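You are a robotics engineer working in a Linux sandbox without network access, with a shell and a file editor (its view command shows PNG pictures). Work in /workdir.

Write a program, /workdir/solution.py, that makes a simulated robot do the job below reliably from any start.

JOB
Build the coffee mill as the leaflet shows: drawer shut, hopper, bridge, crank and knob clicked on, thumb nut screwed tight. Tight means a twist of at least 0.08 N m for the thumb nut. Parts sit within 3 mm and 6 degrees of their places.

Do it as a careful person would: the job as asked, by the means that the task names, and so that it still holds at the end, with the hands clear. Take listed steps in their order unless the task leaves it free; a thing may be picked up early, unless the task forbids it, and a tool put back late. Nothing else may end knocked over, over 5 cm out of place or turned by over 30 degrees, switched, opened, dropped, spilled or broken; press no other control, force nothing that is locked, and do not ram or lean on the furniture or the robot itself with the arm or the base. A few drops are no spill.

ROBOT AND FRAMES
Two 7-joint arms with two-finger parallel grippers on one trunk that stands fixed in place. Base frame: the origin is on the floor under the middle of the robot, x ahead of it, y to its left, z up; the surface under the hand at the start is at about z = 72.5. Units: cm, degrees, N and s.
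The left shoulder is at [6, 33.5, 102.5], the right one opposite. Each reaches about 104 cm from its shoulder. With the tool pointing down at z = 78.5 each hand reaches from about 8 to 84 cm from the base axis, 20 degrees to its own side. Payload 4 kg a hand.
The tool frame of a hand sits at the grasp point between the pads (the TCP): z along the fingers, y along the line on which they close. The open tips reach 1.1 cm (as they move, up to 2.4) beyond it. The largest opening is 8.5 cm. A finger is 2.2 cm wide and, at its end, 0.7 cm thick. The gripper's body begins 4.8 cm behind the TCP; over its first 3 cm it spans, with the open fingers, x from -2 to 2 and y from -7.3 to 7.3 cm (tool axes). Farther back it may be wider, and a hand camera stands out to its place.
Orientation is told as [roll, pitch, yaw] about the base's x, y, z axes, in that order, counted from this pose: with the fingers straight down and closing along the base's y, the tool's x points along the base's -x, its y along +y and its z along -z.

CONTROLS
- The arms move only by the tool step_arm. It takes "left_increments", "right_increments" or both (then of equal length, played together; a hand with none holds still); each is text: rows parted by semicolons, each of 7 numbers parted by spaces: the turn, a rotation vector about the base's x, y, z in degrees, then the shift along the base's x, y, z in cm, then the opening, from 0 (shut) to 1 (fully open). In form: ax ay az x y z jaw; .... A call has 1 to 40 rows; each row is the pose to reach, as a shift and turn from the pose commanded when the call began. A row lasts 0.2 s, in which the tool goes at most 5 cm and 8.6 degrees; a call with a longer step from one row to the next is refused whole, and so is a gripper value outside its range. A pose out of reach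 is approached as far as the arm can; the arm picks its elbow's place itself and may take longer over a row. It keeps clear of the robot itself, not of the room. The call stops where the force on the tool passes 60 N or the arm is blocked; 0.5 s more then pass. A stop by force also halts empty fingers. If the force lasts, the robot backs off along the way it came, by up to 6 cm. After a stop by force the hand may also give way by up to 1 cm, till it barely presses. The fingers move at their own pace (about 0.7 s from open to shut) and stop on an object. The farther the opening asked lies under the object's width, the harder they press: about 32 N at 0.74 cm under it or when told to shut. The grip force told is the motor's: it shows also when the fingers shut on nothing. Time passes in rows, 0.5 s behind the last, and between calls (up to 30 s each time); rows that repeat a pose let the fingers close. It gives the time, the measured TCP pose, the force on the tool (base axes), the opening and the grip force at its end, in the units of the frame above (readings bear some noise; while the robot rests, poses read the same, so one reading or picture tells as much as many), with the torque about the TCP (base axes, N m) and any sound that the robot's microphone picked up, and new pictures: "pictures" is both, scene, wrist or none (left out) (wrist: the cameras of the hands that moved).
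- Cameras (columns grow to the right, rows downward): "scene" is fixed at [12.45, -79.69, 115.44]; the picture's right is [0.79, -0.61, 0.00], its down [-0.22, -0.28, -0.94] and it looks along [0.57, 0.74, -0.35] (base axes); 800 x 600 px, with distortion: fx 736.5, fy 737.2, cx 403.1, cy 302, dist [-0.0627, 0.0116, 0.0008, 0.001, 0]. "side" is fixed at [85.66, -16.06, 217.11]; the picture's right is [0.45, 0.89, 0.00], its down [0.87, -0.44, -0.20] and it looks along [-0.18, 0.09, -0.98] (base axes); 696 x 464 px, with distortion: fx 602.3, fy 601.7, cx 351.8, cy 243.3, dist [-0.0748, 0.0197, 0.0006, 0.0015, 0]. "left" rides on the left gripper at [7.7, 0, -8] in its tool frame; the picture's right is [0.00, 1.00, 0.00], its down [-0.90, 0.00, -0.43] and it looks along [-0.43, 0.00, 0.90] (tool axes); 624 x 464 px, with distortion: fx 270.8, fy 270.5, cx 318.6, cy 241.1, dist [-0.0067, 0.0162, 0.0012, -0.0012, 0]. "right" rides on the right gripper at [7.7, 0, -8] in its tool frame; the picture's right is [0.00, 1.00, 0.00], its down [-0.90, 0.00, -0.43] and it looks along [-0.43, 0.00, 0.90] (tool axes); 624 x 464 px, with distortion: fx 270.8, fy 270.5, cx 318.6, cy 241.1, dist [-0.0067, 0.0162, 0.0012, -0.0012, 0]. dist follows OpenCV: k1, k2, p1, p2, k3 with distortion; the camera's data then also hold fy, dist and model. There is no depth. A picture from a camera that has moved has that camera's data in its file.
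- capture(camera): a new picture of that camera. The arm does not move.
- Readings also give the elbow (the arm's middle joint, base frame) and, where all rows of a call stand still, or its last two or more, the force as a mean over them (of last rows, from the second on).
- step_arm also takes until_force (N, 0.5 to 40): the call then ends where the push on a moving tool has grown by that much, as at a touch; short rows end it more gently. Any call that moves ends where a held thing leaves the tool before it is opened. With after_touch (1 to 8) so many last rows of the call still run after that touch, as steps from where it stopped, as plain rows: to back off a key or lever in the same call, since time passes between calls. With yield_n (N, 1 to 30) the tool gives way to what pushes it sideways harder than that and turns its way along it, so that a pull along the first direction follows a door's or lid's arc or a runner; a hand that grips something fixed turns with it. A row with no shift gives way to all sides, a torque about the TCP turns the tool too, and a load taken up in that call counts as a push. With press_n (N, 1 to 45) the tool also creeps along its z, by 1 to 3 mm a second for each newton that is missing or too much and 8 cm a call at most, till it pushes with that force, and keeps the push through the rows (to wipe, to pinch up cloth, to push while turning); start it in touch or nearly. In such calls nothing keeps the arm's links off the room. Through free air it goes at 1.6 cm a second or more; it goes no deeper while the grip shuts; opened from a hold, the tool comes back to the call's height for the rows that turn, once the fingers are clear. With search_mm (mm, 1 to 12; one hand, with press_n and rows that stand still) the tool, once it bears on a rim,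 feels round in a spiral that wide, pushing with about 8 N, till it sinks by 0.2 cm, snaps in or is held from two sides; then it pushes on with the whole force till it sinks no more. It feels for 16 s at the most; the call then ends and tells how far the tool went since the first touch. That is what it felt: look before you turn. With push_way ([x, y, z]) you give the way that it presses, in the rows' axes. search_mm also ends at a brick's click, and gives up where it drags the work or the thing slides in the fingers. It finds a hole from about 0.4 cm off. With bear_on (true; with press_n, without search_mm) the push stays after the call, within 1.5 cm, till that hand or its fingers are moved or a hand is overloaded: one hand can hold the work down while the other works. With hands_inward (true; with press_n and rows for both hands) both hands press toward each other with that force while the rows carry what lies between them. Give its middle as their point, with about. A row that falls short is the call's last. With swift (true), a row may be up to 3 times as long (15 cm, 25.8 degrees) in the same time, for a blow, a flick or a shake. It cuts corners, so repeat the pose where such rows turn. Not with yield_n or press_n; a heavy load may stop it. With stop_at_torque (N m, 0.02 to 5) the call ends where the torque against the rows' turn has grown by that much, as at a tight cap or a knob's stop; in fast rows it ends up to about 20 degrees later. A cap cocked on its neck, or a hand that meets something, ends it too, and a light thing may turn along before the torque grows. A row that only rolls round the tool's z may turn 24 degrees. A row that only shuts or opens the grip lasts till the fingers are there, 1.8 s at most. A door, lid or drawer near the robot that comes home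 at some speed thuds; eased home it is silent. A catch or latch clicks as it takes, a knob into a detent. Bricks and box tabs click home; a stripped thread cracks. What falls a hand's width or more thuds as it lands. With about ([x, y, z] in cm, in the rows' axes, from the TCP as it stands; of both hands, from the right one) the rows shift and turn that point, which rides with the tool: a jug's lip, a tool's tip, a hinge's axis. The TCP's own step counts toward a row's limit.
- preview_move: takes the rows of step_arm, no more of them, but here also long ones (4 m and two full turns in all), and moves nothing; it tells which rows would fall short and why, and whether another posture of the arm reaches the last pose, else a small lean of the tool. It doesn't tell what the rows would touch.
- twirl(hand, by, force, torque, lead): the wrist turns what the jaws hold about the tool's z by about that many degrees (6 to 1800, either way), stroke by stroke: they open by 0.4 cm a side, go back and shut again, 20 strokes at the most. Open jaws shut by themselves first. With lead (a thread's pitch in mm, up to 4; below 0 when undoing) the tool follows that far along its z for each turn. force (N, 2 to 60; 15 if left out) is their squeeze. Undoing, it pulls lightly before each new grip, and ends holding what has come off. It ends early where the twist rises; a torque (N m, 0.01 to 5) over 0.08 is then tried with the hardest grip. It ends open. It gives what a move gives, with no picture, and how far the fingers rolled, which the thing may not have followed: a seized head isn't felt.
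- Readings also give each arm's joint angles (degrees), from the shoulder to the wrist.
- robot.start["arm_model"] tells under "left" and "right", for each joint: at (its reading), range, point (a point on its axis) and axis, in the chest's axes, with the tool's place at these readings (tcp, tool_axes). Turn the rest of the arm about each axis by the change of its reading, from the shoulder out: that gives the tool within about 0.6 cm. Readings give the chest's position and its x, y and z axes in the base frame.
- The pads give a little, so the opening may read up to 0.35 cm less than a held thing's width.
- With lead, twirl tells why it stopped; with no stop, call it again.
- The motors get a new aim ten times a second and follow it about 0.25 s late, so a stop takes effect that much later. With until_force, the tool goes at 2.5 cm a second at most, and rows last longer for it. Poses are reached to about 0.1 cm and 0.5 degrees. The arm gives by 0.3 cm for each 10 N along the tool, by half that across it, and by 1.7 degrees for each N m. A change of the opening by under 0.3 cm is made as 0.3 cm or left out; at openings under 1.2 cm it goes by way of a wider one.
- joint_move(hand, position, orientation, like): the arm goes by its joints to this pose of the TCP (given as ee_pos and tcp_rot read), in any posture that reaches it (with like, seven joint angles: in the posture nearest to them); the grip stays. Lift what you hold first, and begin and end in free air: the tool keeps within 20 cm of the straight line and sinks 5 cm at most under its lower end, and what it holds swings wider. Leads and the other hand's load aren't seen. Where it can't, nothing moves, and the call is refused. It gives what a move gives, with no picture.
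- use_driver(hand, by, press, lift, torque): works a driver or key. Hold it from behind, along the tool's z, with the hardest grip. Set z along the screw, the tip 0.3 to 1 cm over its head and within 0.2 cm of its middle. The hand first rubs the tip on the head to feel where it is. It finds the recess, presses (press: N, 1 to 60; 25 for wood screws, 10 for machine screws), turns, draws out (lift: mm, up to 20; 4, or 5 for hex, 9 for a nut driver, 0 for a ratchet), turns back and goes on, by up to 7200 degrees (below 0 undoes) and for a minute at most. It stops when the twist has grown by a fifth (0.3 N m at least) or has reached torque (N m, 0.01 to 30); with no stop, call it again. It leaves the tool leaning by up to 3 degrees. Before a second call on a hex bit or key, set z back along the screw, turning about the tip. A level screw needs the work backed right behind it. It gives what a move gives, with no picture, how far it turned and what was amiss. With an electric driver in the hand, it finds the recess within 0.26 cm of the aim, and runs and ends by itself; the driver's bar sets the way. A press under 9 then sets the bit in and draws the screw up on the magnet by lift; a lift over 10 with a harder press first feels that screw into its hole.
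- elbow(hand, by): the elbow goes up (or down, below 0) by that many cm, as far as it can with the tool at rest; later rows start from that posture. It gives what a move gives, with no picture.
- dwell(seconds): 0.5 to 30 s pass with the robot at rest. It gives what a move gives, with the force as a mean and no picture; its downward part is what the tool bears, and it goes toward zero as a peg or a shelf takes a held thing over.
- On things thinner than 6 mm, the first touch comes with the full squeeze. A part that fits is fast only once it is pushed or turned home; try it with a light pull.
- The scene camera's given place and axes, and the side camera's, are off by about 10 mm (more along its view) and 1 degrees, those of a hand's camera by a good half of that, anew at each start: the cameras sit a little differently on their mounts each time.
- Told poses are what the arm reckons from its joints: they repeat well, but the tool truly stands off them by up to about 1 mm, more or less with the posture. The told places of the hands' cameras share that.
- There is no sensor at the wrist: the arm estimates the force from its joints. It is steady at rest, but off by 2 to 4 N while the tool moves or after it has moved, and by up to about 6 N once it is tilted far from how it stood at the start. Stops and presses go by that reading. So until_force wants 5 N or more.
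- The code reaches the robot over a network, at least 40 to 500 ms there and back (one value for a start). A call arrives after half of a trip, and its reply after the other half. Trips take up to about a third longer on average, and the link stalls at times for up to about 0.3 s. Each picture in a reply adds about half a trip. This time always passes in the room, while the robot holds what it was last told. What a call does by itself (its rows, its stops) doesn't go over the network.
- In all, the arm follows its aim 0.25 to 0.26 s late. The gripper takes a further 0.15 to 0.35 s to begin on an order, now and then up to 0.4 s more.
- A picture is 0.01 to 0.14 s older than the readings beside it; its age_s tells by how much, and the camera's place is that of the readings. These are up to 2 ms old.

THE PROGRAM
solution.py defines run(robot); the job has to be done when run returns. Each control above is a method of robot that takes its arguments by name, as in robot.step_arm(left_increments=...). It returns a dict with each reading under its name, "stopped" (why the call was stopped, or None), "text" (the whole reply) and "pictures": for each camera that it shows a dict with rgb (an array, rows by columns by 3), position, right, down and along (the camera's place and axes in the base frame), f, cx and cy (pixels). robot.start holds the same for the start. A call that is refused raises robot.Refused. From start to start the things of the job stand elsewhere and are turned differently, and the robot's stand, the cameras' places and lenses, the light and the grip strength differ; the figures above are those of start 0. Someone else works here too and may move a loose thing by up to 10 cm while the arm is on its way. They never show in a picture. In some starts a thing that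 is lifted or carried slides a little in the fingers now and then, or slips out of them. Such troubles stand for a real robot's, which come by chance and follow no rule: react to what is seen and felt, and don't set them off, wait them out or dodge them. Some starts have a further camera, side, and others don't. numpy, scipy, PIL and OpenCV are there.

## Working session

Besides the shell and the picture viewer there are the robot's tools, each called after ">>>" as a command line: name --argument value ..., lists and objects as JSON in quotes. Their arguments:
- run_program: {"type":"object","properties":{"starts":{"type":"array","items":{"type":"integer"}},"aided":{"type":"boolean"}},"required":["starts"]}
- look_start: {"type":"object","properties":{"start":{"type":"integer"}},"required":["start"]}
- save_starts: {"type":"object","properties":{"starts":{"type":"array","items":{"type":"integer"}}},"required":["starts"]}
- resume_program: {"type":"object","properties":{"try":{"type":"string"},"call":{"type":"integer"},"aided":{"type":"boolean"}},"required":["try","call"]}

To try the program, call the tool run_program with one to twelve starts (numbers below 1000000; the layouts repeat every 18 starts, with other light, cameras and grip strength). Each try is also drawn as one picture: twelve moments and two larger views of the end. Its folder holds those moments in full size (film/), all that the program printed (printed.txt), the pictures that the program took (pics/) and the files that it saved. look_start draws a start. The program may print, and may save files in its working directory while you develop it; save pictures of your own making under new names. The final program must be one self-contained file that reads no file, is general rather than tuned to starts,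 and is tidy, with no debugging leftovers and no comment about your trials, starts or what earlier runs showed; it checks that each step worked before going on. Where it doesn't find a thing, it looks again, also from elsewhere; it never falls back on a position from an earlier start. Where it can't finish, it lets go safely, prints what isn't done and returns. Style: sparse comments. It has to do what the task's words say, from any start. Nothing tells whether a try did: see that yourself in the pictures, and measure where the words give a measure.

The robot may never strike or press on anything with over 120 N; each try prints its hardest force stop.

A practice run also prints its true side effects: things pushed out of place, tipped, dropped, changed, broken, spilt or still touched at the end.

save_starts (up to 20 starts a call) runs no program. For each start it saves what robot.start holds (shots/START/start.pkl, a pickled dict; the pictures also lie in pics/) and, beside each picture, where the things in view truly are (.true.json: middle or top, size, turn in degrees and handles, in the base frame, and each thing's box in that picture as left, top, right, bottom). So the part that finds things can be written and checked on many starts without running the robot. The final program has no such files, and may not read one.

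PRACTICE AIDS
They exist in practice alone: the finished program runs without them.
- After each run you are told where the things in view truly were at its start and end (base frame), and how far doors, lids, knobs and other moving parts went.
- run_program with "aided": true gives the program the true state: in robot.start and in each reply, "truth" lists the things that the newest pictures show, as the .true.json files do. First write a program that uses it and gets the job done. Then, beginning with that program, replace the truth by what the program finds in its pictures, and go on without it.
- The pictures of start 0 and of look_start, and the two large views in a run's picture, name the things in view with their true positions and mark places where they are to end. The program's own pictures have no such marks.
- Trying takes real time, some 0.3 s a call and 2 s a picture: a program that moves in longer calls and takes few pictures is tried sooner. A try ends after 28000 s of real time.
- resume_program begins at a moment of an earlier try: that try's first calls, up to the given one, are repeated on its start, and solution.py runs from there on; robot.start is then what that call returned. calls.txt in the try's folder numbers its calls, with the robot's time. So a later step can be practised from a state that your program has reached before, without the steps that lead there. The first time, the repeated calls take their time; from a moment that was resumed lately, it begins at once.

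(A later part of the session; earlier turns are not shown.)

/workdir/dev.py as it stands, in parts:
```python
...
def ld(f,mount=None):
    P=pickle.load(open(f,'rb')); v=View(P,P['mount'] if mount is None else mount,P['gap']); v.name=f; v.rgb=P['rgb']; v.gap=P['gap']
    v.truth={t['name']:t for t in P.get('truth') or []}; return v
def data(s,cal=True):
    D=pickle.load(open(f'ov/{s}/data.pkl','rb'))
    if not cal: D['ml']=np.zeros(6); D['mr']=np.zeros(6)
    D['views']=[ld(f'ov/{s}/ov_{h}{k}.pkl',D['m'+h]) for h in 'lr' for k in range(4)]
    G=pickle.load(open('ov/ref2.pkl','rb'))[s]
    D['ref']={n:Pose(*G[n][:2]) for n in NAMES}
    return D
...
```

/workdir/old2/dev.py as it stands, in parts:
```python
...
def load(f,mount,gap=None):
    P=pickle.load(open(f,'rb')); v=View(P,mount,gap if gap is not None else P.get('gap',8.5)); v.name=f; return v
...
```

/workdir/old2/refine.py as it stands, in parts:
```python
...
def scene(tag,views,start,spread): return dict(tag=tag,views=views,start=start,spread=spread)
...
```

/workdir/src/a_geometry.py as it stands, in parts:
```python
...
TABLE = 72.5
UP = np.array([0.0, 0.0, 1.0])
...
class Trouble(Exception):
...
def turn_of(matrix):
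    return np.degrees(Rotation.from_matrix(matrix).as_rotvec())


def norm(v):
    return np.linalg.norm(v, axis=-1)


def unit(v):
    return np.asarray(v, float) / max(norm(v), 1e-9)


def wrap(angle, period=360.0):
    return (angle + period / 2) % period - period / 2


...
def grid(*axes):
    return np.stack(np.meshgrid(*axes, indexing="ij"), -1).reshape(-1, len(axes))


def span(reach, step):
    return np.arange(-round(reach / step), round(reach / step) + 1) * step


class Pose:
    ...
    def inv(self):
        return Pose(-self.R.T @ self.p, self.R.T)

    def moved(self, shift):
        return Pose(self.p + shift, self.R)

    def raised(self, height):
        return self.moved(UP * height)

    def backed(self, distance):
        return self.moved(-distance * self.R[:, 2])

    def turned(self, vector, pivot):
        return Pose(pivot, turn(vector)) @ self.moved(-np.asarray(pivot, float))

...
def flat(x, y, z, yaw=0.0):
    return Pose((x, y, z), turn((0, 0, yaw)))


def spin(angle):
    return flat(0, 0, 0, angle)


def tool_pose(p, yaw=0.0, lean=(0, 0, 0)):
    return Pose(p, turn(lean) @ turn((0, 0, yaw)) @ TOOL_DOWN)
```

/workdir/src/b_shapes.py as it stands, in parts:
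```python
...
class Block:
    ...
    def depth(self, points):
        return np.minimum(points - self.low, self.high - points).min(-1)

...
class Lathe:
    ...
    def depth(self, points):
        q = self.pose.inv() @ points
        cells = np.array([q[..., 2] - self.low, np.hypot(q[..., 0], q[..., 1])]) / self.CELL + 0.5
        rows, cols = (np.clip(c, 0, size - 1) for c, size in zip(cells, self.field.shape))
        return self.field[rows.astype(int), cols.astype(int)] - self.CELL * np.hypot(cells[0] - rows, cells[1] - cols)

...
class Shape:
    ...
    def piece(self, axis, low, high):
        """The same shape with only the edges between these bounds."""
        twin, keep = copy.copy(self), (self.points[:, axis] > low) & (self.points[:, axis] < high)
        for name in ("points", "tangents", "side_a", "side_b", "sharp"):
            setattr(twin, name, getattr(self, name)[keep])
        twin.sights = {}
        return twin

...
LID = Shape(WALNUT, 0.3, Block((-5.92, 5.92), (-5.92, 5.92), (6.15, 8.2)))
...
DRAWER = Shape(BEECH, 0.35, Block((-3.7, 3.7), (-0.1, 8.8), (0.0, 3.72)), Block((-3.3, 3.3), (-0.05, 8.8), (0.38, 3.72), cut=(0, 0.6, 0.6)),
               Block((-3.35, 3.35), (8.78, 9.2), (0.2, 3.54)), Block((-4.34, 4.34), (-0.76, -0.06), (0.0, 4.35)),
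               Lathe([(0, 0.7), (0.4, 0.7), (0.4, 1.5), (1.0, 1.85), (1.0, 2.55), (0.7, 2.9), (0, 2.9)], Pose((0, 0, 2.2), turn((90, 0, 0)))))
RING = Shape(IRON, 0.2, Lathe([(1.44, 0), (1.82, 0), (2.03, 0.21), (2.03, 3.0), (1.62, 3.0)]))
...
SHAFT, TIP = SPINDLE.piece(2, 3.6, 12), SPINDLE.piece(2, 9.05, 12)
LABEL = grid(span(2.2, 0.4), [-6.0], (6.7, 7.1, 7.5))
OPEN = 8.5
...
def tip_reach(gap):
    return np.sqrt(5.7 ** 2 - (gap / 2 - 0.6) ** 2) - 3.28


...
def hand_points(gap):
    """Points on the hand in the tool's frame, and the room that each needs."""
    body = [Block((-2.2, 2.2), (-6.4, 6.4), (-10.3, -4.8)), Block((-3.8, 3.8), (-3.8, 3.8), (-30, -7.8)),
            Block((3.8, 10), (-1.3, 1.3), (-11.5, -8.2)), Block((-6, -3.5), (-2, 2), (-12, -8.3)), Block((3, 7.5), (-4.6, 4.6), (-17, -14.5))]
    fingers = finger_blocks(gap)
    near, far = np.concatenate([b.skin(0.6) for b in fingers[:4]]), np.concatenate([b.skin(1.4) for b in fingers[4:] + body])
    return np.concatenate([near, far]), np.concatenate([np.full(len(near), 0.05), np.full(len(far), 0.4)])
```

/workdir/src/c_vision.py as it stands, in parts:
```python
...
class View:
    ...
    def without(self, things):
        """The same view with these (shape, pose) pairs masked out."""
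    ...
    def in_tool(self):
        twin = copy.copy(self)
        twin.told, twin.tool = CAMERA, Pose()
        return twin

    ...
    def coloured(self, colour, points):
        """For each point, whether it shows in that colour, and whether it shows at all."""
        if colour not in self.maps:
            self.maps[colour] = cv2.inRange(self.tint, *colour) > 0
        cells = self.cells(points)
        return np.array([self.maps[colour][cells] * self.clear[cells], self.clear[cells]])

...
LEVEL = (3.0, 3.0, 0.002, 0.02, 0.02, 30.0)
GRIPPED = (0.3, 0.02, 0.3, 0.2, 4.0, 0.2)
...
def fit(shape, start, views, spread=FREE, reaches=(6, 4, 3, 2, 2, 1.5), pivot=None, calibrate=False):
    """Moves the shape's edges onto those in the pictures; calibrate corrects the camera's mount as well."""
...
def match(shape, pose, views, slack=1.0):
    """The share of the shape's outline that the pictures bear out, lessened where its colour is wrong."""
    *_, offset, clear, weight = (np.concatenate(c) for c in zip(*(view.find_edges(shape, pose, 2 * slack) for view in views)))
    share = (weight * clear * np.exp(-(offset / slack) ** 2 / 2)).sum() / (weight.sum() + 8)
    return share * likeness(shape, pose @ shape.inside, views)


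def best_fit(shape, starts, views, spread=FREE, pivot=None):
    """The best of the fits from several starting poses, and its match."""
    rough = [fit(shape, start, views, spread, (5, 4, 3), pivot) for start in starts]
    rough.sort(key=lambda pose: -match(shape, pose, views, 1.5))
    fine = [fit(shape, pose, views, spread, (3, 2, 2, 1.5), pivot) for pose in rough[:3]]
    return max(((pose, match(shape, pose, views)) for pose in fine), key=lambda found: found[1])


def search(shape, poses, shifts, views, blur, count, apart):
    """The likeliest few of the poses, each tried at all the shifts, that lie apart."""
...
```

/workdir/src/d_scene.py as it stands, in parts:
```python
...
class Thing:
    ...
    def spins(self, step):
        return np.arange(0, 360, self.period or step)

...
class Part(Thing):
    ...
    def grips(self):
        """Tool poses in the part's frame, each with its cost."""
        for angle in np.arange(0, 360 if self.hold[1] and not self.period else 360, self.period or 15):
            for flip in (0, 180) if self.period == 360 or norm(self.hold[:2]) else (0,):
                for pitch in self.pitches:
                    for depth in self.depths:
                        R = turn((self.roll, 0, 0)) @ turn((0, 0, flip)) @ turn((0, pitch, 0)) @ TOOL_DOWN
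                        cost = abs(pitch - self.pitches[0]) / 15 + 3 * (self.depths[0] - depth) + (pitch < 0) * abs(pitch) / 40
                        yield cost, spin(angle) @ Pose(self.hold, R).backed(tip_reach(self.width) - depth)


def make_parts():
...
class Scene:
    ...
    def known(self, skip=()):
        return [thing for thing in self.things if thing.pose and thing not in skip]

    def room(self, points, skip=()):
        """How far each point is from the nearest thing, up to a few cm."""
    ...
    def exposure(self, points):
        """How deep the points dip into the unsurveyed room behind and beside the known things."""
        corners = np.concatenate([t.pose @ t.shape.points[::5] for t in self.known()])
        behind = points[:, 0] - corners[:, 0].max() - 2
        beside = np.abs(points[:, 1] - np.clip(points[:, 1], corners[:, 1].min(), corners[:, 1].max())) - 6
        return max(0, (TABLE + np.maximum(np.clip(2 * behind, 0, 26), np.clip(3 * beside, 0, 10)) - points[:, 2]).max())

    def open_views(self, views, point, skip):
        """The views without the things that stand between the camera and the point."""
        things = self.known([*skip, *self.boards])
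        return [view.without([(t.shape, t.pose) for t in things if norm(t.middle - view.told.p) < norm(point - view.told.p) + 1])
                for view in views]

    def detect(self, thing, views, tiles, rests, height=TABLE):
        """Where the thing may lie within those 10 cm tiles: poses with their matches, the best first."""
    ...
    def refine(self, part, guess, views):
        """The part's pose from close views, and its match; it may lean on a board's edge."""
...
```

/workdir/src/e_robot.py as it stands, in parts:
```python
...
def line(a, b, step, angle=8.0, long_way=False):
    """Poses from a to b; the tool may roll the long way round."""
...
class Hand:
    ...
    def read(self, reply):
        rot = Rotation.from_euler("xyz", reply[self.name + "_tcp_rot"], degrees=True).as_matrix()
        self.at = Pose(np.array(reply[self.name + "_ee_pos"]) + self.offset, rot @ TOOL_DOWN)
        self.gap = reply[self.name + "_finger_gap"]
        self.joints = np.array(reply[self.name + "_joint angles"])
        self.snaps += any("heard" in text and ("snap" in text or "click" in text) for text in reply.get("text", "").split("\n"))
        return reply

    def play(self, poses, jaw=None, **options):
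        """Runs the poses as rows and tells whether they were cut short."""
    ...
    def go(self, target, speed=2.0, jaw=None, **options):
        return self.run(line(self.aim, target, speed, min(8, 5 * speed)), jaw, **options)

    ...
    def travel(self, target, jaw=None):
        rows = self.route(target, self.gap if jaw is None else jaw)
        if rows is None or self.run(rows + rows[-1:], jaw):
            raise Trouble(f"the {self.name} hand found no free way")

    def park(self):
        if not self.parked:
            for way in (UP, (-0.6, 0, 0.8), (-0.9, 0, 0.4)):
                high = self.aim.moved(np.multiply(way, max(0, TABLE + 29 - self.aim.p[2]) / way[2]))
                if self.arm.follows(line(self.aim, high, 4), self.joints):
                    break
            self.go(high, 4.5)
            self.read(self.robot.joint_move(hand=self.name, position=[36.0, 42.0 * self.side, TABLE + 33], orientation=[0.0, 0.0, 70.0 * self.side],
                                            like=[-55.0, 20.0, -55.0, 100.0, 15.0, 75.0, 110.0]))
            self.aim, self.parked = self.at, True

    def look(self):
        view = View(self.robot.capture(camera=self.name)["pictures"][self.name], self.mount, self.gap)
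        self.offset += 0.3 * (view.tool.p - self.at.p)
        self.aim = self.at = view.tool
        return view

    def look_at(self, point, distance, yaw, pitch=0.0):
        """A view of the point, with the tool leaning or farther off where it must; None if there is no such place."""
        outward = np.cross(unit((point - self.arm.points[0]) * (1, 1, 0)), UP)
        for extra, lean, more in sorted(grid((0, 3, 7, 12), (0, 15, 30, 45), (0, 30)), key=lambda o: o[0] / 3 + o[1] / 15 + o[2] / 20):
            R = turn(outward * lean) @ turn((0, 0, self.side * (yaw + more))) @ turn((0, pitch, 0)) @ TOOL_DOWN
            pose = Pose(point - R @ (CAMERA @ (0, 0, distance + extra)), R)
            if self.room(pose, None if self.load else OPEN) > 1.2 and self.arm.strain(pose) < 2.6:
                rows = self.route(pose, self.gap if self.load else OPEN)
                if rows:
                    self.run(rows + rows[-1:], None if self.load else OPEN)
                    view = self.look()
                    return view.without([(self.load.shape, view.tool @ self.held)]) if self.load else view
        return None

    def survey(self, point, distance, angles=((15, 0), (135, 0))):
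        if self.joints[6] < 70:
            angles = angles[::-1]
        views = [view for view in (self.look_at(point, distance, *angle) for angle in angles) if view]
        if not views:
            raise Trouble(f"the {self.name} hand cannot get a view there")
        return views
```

```bash
cd /workdir && python - <<'EOF'
p='src/e_robot.py'; s=open(p).read()
s=s.replace('''    def park(self):''','''    def free_spot(self, pose, way, gap, least=1.0):
        """The nearest pose along the way from there with a finger's breadth to spare."""
        spots = (pose.moved(way * d) for d in np.arange(least, 12, 0.5))
        return next((spot for spot in spots if self.room(spot, gap) > 1.0), pose.moved(way * max(least, 4)))

    def withdraw(self, way=None, speed=1.5):
        return self.go(self.free_spot(self.aim, -self.aim.R[:, 2] if way is None else way, self.gap), speed)

    def release(self):
        part, self.load = self.load, None
        part.pose = self.at @ self.held
        self.grip(min(OPEN, part.width + 1.2))
        self.withdraw()

    def park(self):''')
s=s.replace('''    def look_at(self, point, distance, yaw, pitch=0.0):''','''    def look_at(self, point, distance, yaw, pitch):''')
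s=s.replace('''    def survey(self, point, distance, angles=((15, 0), (135, 0))):
        if self.joints[6] < 70:
            angles = angles[::-1]
        views = [view for view in (self.look_at(point, distance, *angle) for angle in angles) if view]
''','''    def survey(self, point, distance, angles=((0, 15, 0), (0, 135, 0))):
        """Views of the point; each angle is an extra distance, a yaw and a pitch."""
        angles = angles[::-1] if self.joints[6] < 70 else angles
        views = [view for view in (self.look_at(point, distance + extra, yaw, pitch) for extra, yaw, pitch in angles) if view]
''')
open(p,'w').write(s)
p='src/d_scene.py'; s=open(p).read()
s=s.replace('''        for angle in np.arange(0, 360 if self.hold[1] and not self.period else 360, self.period or 15):
''','''        for angle in self.spins(15):
''')
open(p,'w').write(s)
EOF
cat > src/f_job.py <<'EOF'
from e_robot import *


# ---------------------------------------------------------------- the job

SURE = 0.42
WHOLE_TABLE = grid(np.arange(30, 90, 10), np.arange(-55, 60, 10))


class Job:
    def __init__(self, robot):
        self.robot = robot
        self.parts = make_parts()
        self.case, self.drawer, self.ring, self.spindle, self.hopper, self.bridge, self.collar, self.crank, self.nut, self.knob = self.parts
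        self.scene = Scene(self.parts)
        self.left, self.right = self.hands = [Hand(robot, name, self.scene) for name in ("left", "right")]
        self.mill, self.done = [self.case], []
        self.chance, self.boldness = np.random.default_rng(0), 0.0

    def use(self, hand):
        (self.right if hand is self.left else self.left).park()
        return hand

    def nearer(self, thing, divide=None):
        return self.left if thing.middle[1] > (self.case.pose.p[1] if divide is None else divide) else self.right

    # ------------------------------------------------------------ looking

    def overview(self):
        views = []
        for hand in sorted(self.hands, key=lambda h: h.parked):
            self.use(hand)
            for x, y in ((42, 36), (58, 36), (60, 12), (42, 12)):
                hand.travel(tool_pose((x, hand.side * y, TABLE + 25.5)), OPEN)
                views.append(hand.look())
        return views

    def take_stock(self):
        views = self.overview()
        for thing in self.parts + self.scene.boards:
            thing.pose = None
        for thing in [self.case] + self.scene.boards:
            found = self.scene.detect(thing, views, WHOLE_TABLE[(WHOLE_TABLE[:, 0] > 35) & (np.abs(WHOLE_TABLE[:, 1]) < 40)], thing.rests[:1])
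            if not found:
                raise Trouble("the case and the boards were not all seen")
            thing.pose = flat(*found[0][0].p[:2], TABLE, found[0][0].yaw)
        close = self.calibrate()
        self.find_front(views + close)
        for thing in self.scene.boards:
            thing.pose = fit(thing.shape, thing.pose, views, LEVEL)
        for part in sorted(self.parts[1:], key=lambda p: -p.shape.radius):
            tiles = WHOLE_TABLE[part.side * (WHOLE_TABLE[:, 1] - self.case.pose.p[1]) > -2]
            found = self.scene.detect(part, views, tiles, part.rests[:1], TABLE + 0.5 * (part is self.spindle))
            part.pose = found[0][0] if found else None
            if part is self.spindle and part.pose:
                self.scene.socket.pose = flat(*part.pose.p[:2], TABLE + 1.0)

    def calibrate(self):
        """Corrects both cameras' mounts from views of the case's lid."""
        seen = []
        for hand in sorted(self.hands, key=lambda h: h.parked):
            views = self.use(hand).survey(self.case.pose @ (0, 0, 8.2), 18, ((2, 0, -22), (0, 0, 0), (6, 90, 0), (0, 90, 22), (0, 180, 0)))
            before, pose = hand.mount.copy(), self.case.pose
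            for reaches in ((24, 16, 10, 6, 4, 3), (8, 5, 3, 2, 2, 1.5, 1.5)):
                pose = fit(LID, pose, views, LEVEL, reaches, calibrate=True)
            if len(views) < 4 or match(LID, pose, views) < 0.45:
                hand.mount[:] = before
                raise Trouble("the case is not where it was seen")
            self.case.pose = pose
            seen += views
        return seen

    def find_front(self, views):
        """Turns the case's pose so that its front is the face with the label, or else the face that was seen least."""
        def evidence(pose):
            label, outward = pose @ LABEL, -pose.R[:, 1]
            facing = [view for view in views if unit(view.told.p - label.mean(0)) @ outward > 0.2]
            hits, shown = sum((view.coloured(GILT, label).sum(1) for view in facing), np.zeros(2))
            return (hits - 0.25 * shown) / (shown + 30)

        self.case.pose = max((self.case.pose @ spin(angle) for angle in self.case.spins(90)), key=evidence)

    def follow_mill(self, views):
        """Measures the case anew, and moves what is on it along. Returns how far that was."""
        old = self.case.pose
        views = self.scene.open_views(views, old @ (0, 0, 6), [self.case] + [hand.load for hand in self.hands])
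        pose = fit(LID, old, views, LEVEL, (8, 5, 3, 2, 1.5))
        if match(LID, pose, views) < 0.35:
            starts = search(LID, [old @ spin(a) for a in span(45, 5)], grid(span(12, 0.5), span(12, 0.5), [0]), views, 4, 5, 1.5)
            pose, score = best_fit(LID, [old] + starts, views, LEVEL)
            if score < 0.35:
                raise Trouble("the mill is not where it was")
        for part in self.mill:
            part.pose = pose @ old.inv() @ part.pose
        return norm(pose.p - old.p)

    def inspect(self, hand, part, guess):
        middle = guess @ part.shape.middle
        views = self.scene.open_views(hand.survey(middle, 14 + 1.2 * part.shape.radius), middle, [part, self.scene.socket])
        return *self.scene.refine(part, guess, views), views

    def guesses(self, part):
        """Places to look for the part: where it was, then round there, then all over the table."""
        if part.pose:
            yield part.pose
            centre = np.array([*np.clip(part.middle[:2], (30, -55), (80, 55)), TABLE])
            views = self.use(self.nearer(part)).survey(centre, 33, ((0, 15, 12), (0, 105, 0), (0, 195, 12)))
            for pose, _ in self.scene.detect(part, views, centre[:2] + grid(span(20, 10), span(20, 10)), part.rests)[:2]:
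                yield pose
        views = self.overview()
        for pose, _ in self.scene.detect(part, views, WHOLE_TABLE, part.rests)[:4]:
            yield pose

    def find(self, part):
        """Leaves the part's pose measured, and gives the hand that saw it and its views."""
        best = 0.3, None, None
        for guess in self.guesses(part):
            hand = self.use(self.nearer(Thing(part.shape, guess)))
            try:
                pose, score, views = self.inspect(hand, part, guess)
            except Trouble:
                continue
            if score > best[0]:
                best = score, pose, (hand, views)
            if score > SURE:
                break
        part.pose = best[1]
        if not part.pose:
            raise Trouble(f"the {part.name} was not found")
        return best[2]

    # ------------------------------------------------------------ picking up and setting down

    def ranked(self, options):
        return sorted(options, key=lambda option: option[0] + self.boldness * self.chance.random())

    def plan(self, hand, part, places):
        """The easiest grip that works both where the part lies and at one of the places, each a list of poses."""
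        def fits(tool, gap, skip):
            return hand.room(tool, part.width, [part]) > 0 and hand.room(tool, gap, skip) > 0

        opening, options = min(OPEN, part.width + part.spread), []
        grips = [(cost + (180 - (part.pose @ grip).tilt) / 30, grip) for cost, grip in part.grips()]
        for cost, grip in self.ranked(grips):
            if options and cost > min(option[0] for option in options) - 1.2:
                break
            tool = part.pose @ grip
            if not fits(tool, opening, [part]) or min(hand.room(tool.backed(d), opening, [part]) for d in (2, 4, 6)) < 0.1:
                continue
            cost += hand.arm.strain(tool, tool.backed(5)) + 0.3 * self.scene.exposure(tool @ hand_points(opening)[0])
            cost += max(0, 0.6 - hand.room(tool.backed(1), opening, [part])) * 2
            if cost < np.inf and not (options and cost > min(option[0] for option in options) - 0.4):
                for strain, place in self.ranked([(hand.arm.strain(*(p @ grip for p in place)), place) for place in places]):
                    if strain < np.inf and all(fits(p @ grip, min(OPEN, part.width + 1.2), [part]) for p in place):
                        options.append((cost + strain, grip, place))
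                        break
        return self.ranked(options)[0][1:] if options else (None, None)

    def pick(self, hand, part, grip, views):
        opening = min(OPEN, part.width + part.spread)
        above = part.pose @ grip
        hand.travel(hand.free_spot(above, -above.R[:, 2], opening, 5), opening)
        last = self.scene.open_views([hand.look()], part.middle, [part, self.scene.socket])
        again = fit(part.shape, part.pose, last, LEVEL)
        if match(part.shape, again, last) < 0.2 or norm(again @ part.shape.middle - part.middle) > 0.6:
            raise Trouble(f"the {part.name} has moved")
        tool = part.pose @ grip
        hand.run(line(hand.aim, tool.backed(1), 1.2) + line(tool.backed(1), tool, 0.35), until_force=8)
        if norm(hand.at.p - tool.p) > 0.35:
            raise Trouble(f"the fingers met something on the way to the {part.name}")
        hand.grip(0)
        if abs(hand.gap - part.width) > 0.45:
            raise Trouble(f"the fingers did not get hold of the {part.name}")
        hand.load, hand.held, part.origin = part, grip.inv(), part.pose
        hand.withdraw(UP, 0.7)

    def put_down(self, hand, pose):
        tool = pose @ hand.held.inv()
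        hand.travel(hand.free_spot(tool, UP, hand.gap))
        hand.go(tool.raised(-0.05), 0.3, until_force=7)
        hand.release()

    def check_grip(self, hand, view):
        """Measures how the load lies in the fingers."""
        shape, views, pivot = hand.load.shape, [view.in_tool()], (0, 0, tip_reach(hand.gap) - 0.6)
        held = fit(shape, hand.held, views, GRIPPED, (4, 3, 2, 1.5), pivot)
        slid = search(shape, [hand.held.turned((0, a, 0), pivot) for a in span(24, 2)], grid(span(1, 0.1), [0], span(1.2, 0.1)), views, 2, 3, 0.2)
        other, score = best_fit(shape, [held] + slid, views, GRIPPED, pivot)
        if score < 0.18:
            raise Trouble(f"the {hand.load.name} has shifted in the fingers")
        hand.held = other if score > match(shape, held, views) + 0.06 else held

    # ------------------------------------------------------------ the case

    def bench_cost(self, pose):
        """How poor a place this is for building, with the case's front to the robot."""
        foot = pose @ grid(span(6.5, 1.3), span(6.5, 1.3), [0.5])
        lane = pose @ grid(span(4.5, 1.5), np.arange(-21, -6, 1.5), [2.5])
        high = [hand.arm.strain(tool_pose(pose @ (0, 0, 24), 70 * hand.side)) for hand in self.hands]
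        flat_things = [thing for thing in self.scene.things if thing not in self.scene.boards]
        rooms = [min(-thing.shape.depth(thing.pose.inv() @ points).max() for thing in self.scene.known(skip))
                 for points, skip in ((foot, flat_things), (np.concatenate([foot, lane]), [self.case, *self.scene.boards]))]
        if rooms[0] < 0.3 or rooms[1] < 1.0:
            return np.inf
        return 2 * max(high) + 0.3 * max(0, 1.5 - rooms[0]) + 0.2 * max(0, 7 - rooms[1]) + abs(wrap(pose.yaw + 90)) / 40

    def place_case(self):
        case, boards = self.case, np.array([board.pose.p for board in self.scene.boards])
        spots = grid(boards[:, 0].mean() + np.arange(-6, 10, 1.5), boards[:, 1].mean() + span(9, 1.5))
        benches = sorted(((self.bench_cost(flat(x, y, TABLE, -90)), x, y) for x, y in spots))
        for _ in range(4):
            if abs(wrap(case.pose.yaw + 90)) < 12 and self.bench_cost(case.pose) < benches[0][0] + 0.6:
                return
            hand = self.use(self.nearer(case, 0))
            views = hand.survey(case.pose @ (0, 0, 8.2), 20, ((0, 90, 0),))
            self.follow_mill(views)
            grip, place = self.plan(hand, case, [[flat(*benches[0][1:], TABLE, -90)]])
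            if not grip:
                raise Trouble("the case cannot be taken")
            self.pick(hand, case, grip, views)
            self.put_down(hand, place[0])
            self.find_front(self.calibrate())
        raise Trouble("the case does not stand right")

    # ------------------------------------------------------------ fitting parts

    def seat(self, part, out=0.0):
        """Where the part belongs, or that far out from there."""
        pose = self.case.pose @ Pose(part.seat + np.multiply(part.way, out))
        if part in (self.nut, self.knob):
            return flat(*(self.crank.pose @ (part.seat[0], 0, 1.2))[:2], pose.p[2], pose.yaw)
        if part in (self.collar, self.crank) or part is self.bridge and out > 1:
            axis = self.spindle.pose @ (0, 0, min(11, pose.p[2] + 0.5 - self.spindle.pose.p[2]))
            return flat(*axis[:2], pose.p[2], pose.yaw)
        return pose

    def lower(self, hand, part, angle):
        """Brings the held part to its seat, feeling for the way where it catches."""
        def tool(out):
            return self.seat(part, out) @ spin(angle) @ hand.held.inv()

        def out_now():
            return (self.seat(part).inv() @ hand.at @ hand.held).p @ part.way

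        stages = [part.entry + 0.4] + {self.bridge: [1.8, 0.9, -0.1], self.drawer: [4.5]}.get(part, [-0.1])
        hand.go(tool(stages[0]), 0.6)
        for _ in range(3):
            rows = [hand.aim]
            for out in stages[1:]:
                if out < out_now():
                    rows += line(rows[-1], tool(out), 0.4 if part is self.drawer else 0.18)
            hand.run(rows, until_force=7)
            before = out_now()
            if before < part.slack or part is self.drawer:
                break
            hand.play([hand.aim] * 3, press_n=9, search_mm=4, push_way=[0, 0, -1])
            if not part.slack < out_now() < before - 0.15:
                break
        return out_now() < part.slack

    def insert(self, hand, part, angle):
        for _ in range(4):
            hand.travel(self.seat(part, part.entry + 2) @ spin(angle) @ hand.held.inv())
            view = hand.look()
            self.check_grip(hand, view)
            if part is not self.drawer and self.follow_mill([view.without([(part.shape, view.tool @ hand.held)])]) > 1:
                continue
            if self.lower(hand, part, angle):
                hand.release()
                return self.mill.append(part)
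            hand.go(self.seat(part, part.entry + 2) @ spin(angle) @ hand.held.inv(), 0.6)
        raise Trouble(f"the {part.name} does not go in")

    def fetch(self, part):
        hand, views = self.find(part)
        places = [[self.seat(part, out) @ spin(angle) for out in (part.slack, part.entry + 2)] for angle in part.spins(20)]
        grip, place = self.plan(hand, part, places)
        if not grip:
            raise Trouble(f"the {part.name} cannot be taken as it lies")
        self.pick(hand, part, grip, views)
        self.insert(hand, part, place[0].yaw - self.seat(part).yaw)
        return hand

    def set_tips(self, hand, point, gap, yaws):
        """Brings the finger tips straight down to the point."""
        tools = [tool_pose(point + UP * tip_reach(gap), yaw) for yaw in yaws]
        tool = min(tools, key=lambda t: hand.arm.strain(t) + norm(turn_of(t.R @ hand.aim.R.T)) / 200 + 9 * (hand.room(t.raised(0.3), gap) < 0))
        hand.travel(hand.free_spot(tool, UP, gap), gap)
        hand.go(tool, 0.6, until_force=8)

    def press_home(self, hand, part):
        gap, height = part.snap
        self.set_tips(hand, part.pose @ (0, 0, height) + UP * 0.4, gap, part.pose.yaw + np.arange(0, 360, 180 if part.period else 15))
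        for force in (18, 27, 36, 44):
            if not hand.snaps:
                hand.play([hand.aim] * 6, press_n=force)
        hand.withdraw()

    def shut_drawer(self, hand):
        tips = self.drawer.pose @ (0, -2.9 - 1.1 - 0.8, 1.2)
        self.set_tips(hand, tips, 0.0, self.case.pose.yaw + np.array([90, 270]))
        home = self.case.pose @ (0, self.drawer.seat[1] - 2.9 - 1.1 + 0.25, 0)
        hand.go(Pose((*home[:2], hand.aim.p[2]), hand.aim.R), 0.3, until_force=12)
        hand.go(hand.aim.moved(-1.5 * self.case.pose.R[:, 1]), 1.0)
        self.drawer.pose = self.seat(self.drawer)
        hand.withdraw()

    def screw_nut(self):
        """The right hand bars the crank while the left one turns the nut."""
        bar = flat(*self.crank.pose.p, self.crank.pose.yaw) @ tool_pose((7.6, -2.1, 0), 0, (60, 0, 0)).turned((0, 0, 90), (7.6, -2.1, 0))
        bar = bar.backed(tip_reach(0))
        self.use(self.left)
        self.follow_mill([self.left.look_at(self.nut.middle, 17, 30, 0) or self.left.look()])
        self.left.park()
        self.right.travel(bar.backed(4), 0.0)
        self.right.go(bar, 1.0, until_force=8)
        self.set_tips(self.left, np.array([*self.nut.pose.p[:2], self.seat(self.nut).p[2] + 0.75]), 3.6, [60])
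        tight = False
        for _ in range(5):
            reply = self.left.read(self.robot.twirl(hand="left", by=720, force=15, torque=0.15, lead=1.0))
            tight = "torque" in (reply["stopped"] or "")
            if tight:
                break
        self.left.aim, self.left.jaw = self.left.at, self.left.gap
        self.left.withdraw()
        self.right.go(self.right.aim.moved(-0.5 * self.crank.pose.R[:, 1]).backed(4), 1.0)
        return tight

    def measure(self, hand, part):
        """Looks at the mill and tells whether the part sits in its place."""
        seat = self.seat(part)
        angles = ((0, 0, -20), (0, 40, -10)) if part is self.drawer else ((0, 15, 0), (0, 115, 0))
        views = hand.survey(seat @ (0, 0, part.shape.high[2]), 19, angles)
        self.follow_mill(views)
        seat = self.seat(part)
        start = seat @ spin(wrap(part.pose.yaw - seat.yaw + 45, 180) - 45 if part is self.bridge else 0)
        shape = {self.drawer: DRAWER.piece(1, -3, 0), self.ring: RING.piece(2, 1.9, 4), self.spindle: SHAFT}.get(part, part.shape)
        if part is self.spindle:
            pose, score = self.measure_lean(views)
        else:
            pose, score = best_fit(shape, [start, part.pose, start.moved(self.case.pose.R @ part.way * 0.7)], views, (1, 1, 1, 10, 10, 20))
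            if part in (self.hopper, self.bridge, self.collar):
                self.spindle.pose = self.measure_lean(views)[0]
        part.pose = pose
        limit = 0.3 if part is not self.nut else 0.9
        return score > 0.22 and norm(pose.p - seat.p) < limit and pose.tilt < 6

    def measure_lean(self, views):
        foot = self.case.pose @ Pose(self.spindle.seat)
        shape = TIP if self.bridge in self.mill else SHAFT
        most = 1.5 if self.bridge in self.mill else 6
        leaning = [foot.turned((a, b, 0), foot.p) for a, b in grid(span(most, most / 4), span(most, most / 4))]
        starts = search(shape, leaning, np.zeros((1, 3)), views, 2, 3, 0.2)
        return best_fit(shape, [foot] + starts, views, (0.01, 0.01, 0.01, 3, 3, 0.1), foot.p)

    def mount(self, part):
        hand = self.right if part.side < 0 else self.left
        if part not in self.mill:
            hand = self.fetch(part)
        self.use(hand)
        if part is self.drawer:
            self.shut_drawer(hand)
        if part.snap:
            self.press_home(hand, part)
        snapped = hand.snaps > 0
        if not self.measure(hand, part) and not snapped:
            self.mill.remove(part)
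            raise Trouble(f"the {part.name} is not in its place")
        if part.snap and not snapped:
            raise Trouble(f"the {part.name} has not clicked")
        if part is self.nut and not self.screw_nut():
            raise Trouble("the nut is not tight")

    # ------------------------------------------------------------ the whole

    def recover(self):
        for hand in self.hands:
            try:
                if hand.load:
                    self.put_down(hand, hand.load.origin)
            except Trouble:
                if hand.load:
                    hand.go(hand.aim.raised(TABLE - hand.aim.p[2]), 0.6, until_force=7)
                    hand.release()
            if not hand.parked:
                hand.grip(min(OPEN, hand.gap + 1.5))
                hand.withdraw()

    def persist(self, step, *args, tries=6):
        for attempt in range(tries):
            self.boldness = 0.4 * attempt
            try:
                step(*args)
                return True
            except Trouble as trouble:
                print(f"{trouble}; trying again")
                self.recover()
        return False

    def build(self):
        if self.persist(self.take_stock, tries=3) and self.persist(self.place_case):
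            for part in self.parts[1:]:
                for hand in self.hands:
                    hand.snaps = 0
                if not self.persist(self.mount, part):
                    break
                self.done.append(part)
        for hand in self.hands:
            hand.park()
        missing = [part.name for part in self.parts[1:] if part not in self.done]
        print("Not done: " + ", ".join(missing) if missing else "The coffee mill is built.")


def run(robot):
    Job(robot).build()
EOF
python - <<'EOF'
p='/workdir/src/b_shapes.py'; s=open(p).read()
s=s.replace("IRON = ","GILT = (-0.1, -3.0, 4.0), (0.4, -0.45, 6.0)\nIRON = ")
open(p,'w').write(s)
EOF
cat > t.py <<'EOF'
from dev import *
from f_job import *
for s in range(36,54):
    D=data(s); V=D['views']+[ld(f'ov/{s}/cal_{h}{k}.pkl',D['m'+h]) for h in 'lr' for k in range(5)]
    case=fit(LID,D['ref']['case'],V,LEVEL); o=[]
    for a in (0,90,180,270):
        pose=case@spin(a); label,outward=pose@LABEL,-pose.R[:,1]
        facing=[v for v in V if unit(v.told.p-label.mean(0))@outward>0.2]
        hits,shown=sum((v.coloured(GILT,label).sum(1) for v in facing),np.zeros(2))
        o.append(f'{hits:.0f}/{shown:.0f}')
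    sc=Scene(make_parts()); b=[]
    for th,n in zip(sc.boards,('cream','green')):
        t0=time.time(); F=sc.detect(th,D['views'],WHOLE_TABLE[(WHOLE_TABLE[:, 0] > 35) & (np.abs(WHOLE_TABLE[:, 1]) < 40)],th.rests)
        t=D['T'][n+' prep board']; b.append(f"{(F[0][0].p-t['centre'])[:2]} {wrap(F[0][0].yaw-t['yaw'],180):.1f} m={F[0][1]:.2f} {time.time()-t0:.0f}s")
    print(s,round(case.yaw),*o,*b,flush=True)
EOF
python t.py
```

```text
36 171 37/78 3/192 6/75 0/0 [ 0.24 -0.16] -0.2 m=0.73 8s [ 0.09 -0.29] -0.2 m=0.61 4s
37 83 0/0 0/117 1/180 0/78 [-0.17 -0.17] -0.8 m=0.58 8s [ 0.07 -0.12] 0.9 m=0.56 4s
38 107 0/0 0/39 0/243 0/78 [ 0.13 -0.03] -0.3 m=0.58 8s [ 0.37 -0.24] 0.4 m=0.61 4s
39 -176 31/78 0/195 0/73 0/0 [ 0.01 -0.07] -0.5 m=0.61 9s [ 0.04 -0.07] 0.4 m=0.64 3s
40 -97 163/195 0/66 0/0 0/58 [0.05 0.01] 0.3 m=0.61 9s [0.04 0.17] -0.5 m=0.65 3s
41 89 0/0 0/78 0/195 0/103 [ 0.06 -0.01] 0.6 m=0.58 8s [0.23 0.23] -0.3 m=0.56 4s
42 -20 122/137 0/0 0/40 0/222 [0.06 0.03] -0.5 m=0.62 8s [-0.03  0.03] 0.6 m=0.69 4s
43 -105 165/279 0/78 0/0 0/40 [0.07 0.18] 0.1 m=0.55 9s [0.35 0.16] -0.7 m=0.61 4s
44 -168 41/117 0/171 0/47 0/0 [ 0.1  -0.08] 0.1 m=0.70 9s [ 0.17 -0.01] -0.2 m=0.58 4s
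45 13 42/42 0/0 0/47 0/195 [ 0.16 -0.06] -0.6 m=0.63 8s [-0.14  0.03] -0.7 m=0.57 4s
46 120 0/0 0/78 0/195 0/39 [ 0.26 -0.12] -0.1 m=0.67 8s [ 0.14 -0.02] -0.0 m=0.49 3s
47 44 26/39 0/15 0/195 3/228 [-0.03  0.07] -0.1 m=0.58 8s [-0.11  0.15] -0.3 m=0.62 4s
48 88 0/0 0/39 0/195 0/39 [-0.12  0.14] -0.4 m=0.67 8s [-0.16  0.26] 0.3 m=0.52 5s
49 22 75/78 0/0 0/117 0/187 [ 0.07 -0.14] -0.6 m=0.54 9s [ 0.06 -0.24] -0.1 m=0.56 4s
50 -166 72/117 0/216 0/78 0/0 [-0.03  0.11] -0.0 m=0.52 10s [0.13 0.04] -0.5 m=0.60 4s
51 -179 38/39 0/390 0/39 0/0 [ 0.25 -0.11] 0.4 m=0.51 10s [-0.05  0.1 ] 0.5 m=0.60 5s
52 161 42/45 0/234 0/48 0/0 [0.12 0.43] -0.0 m=0.58 9s [ 0.4  -0.01] -0.1 m=0.63 4s
53 -130 86/156 1/81 0/0 0/37 [ 0.12 -0.02] 0.1 m=0.66 8s [ 0.15 -0.15] -0.5 m=0.58 4s
```

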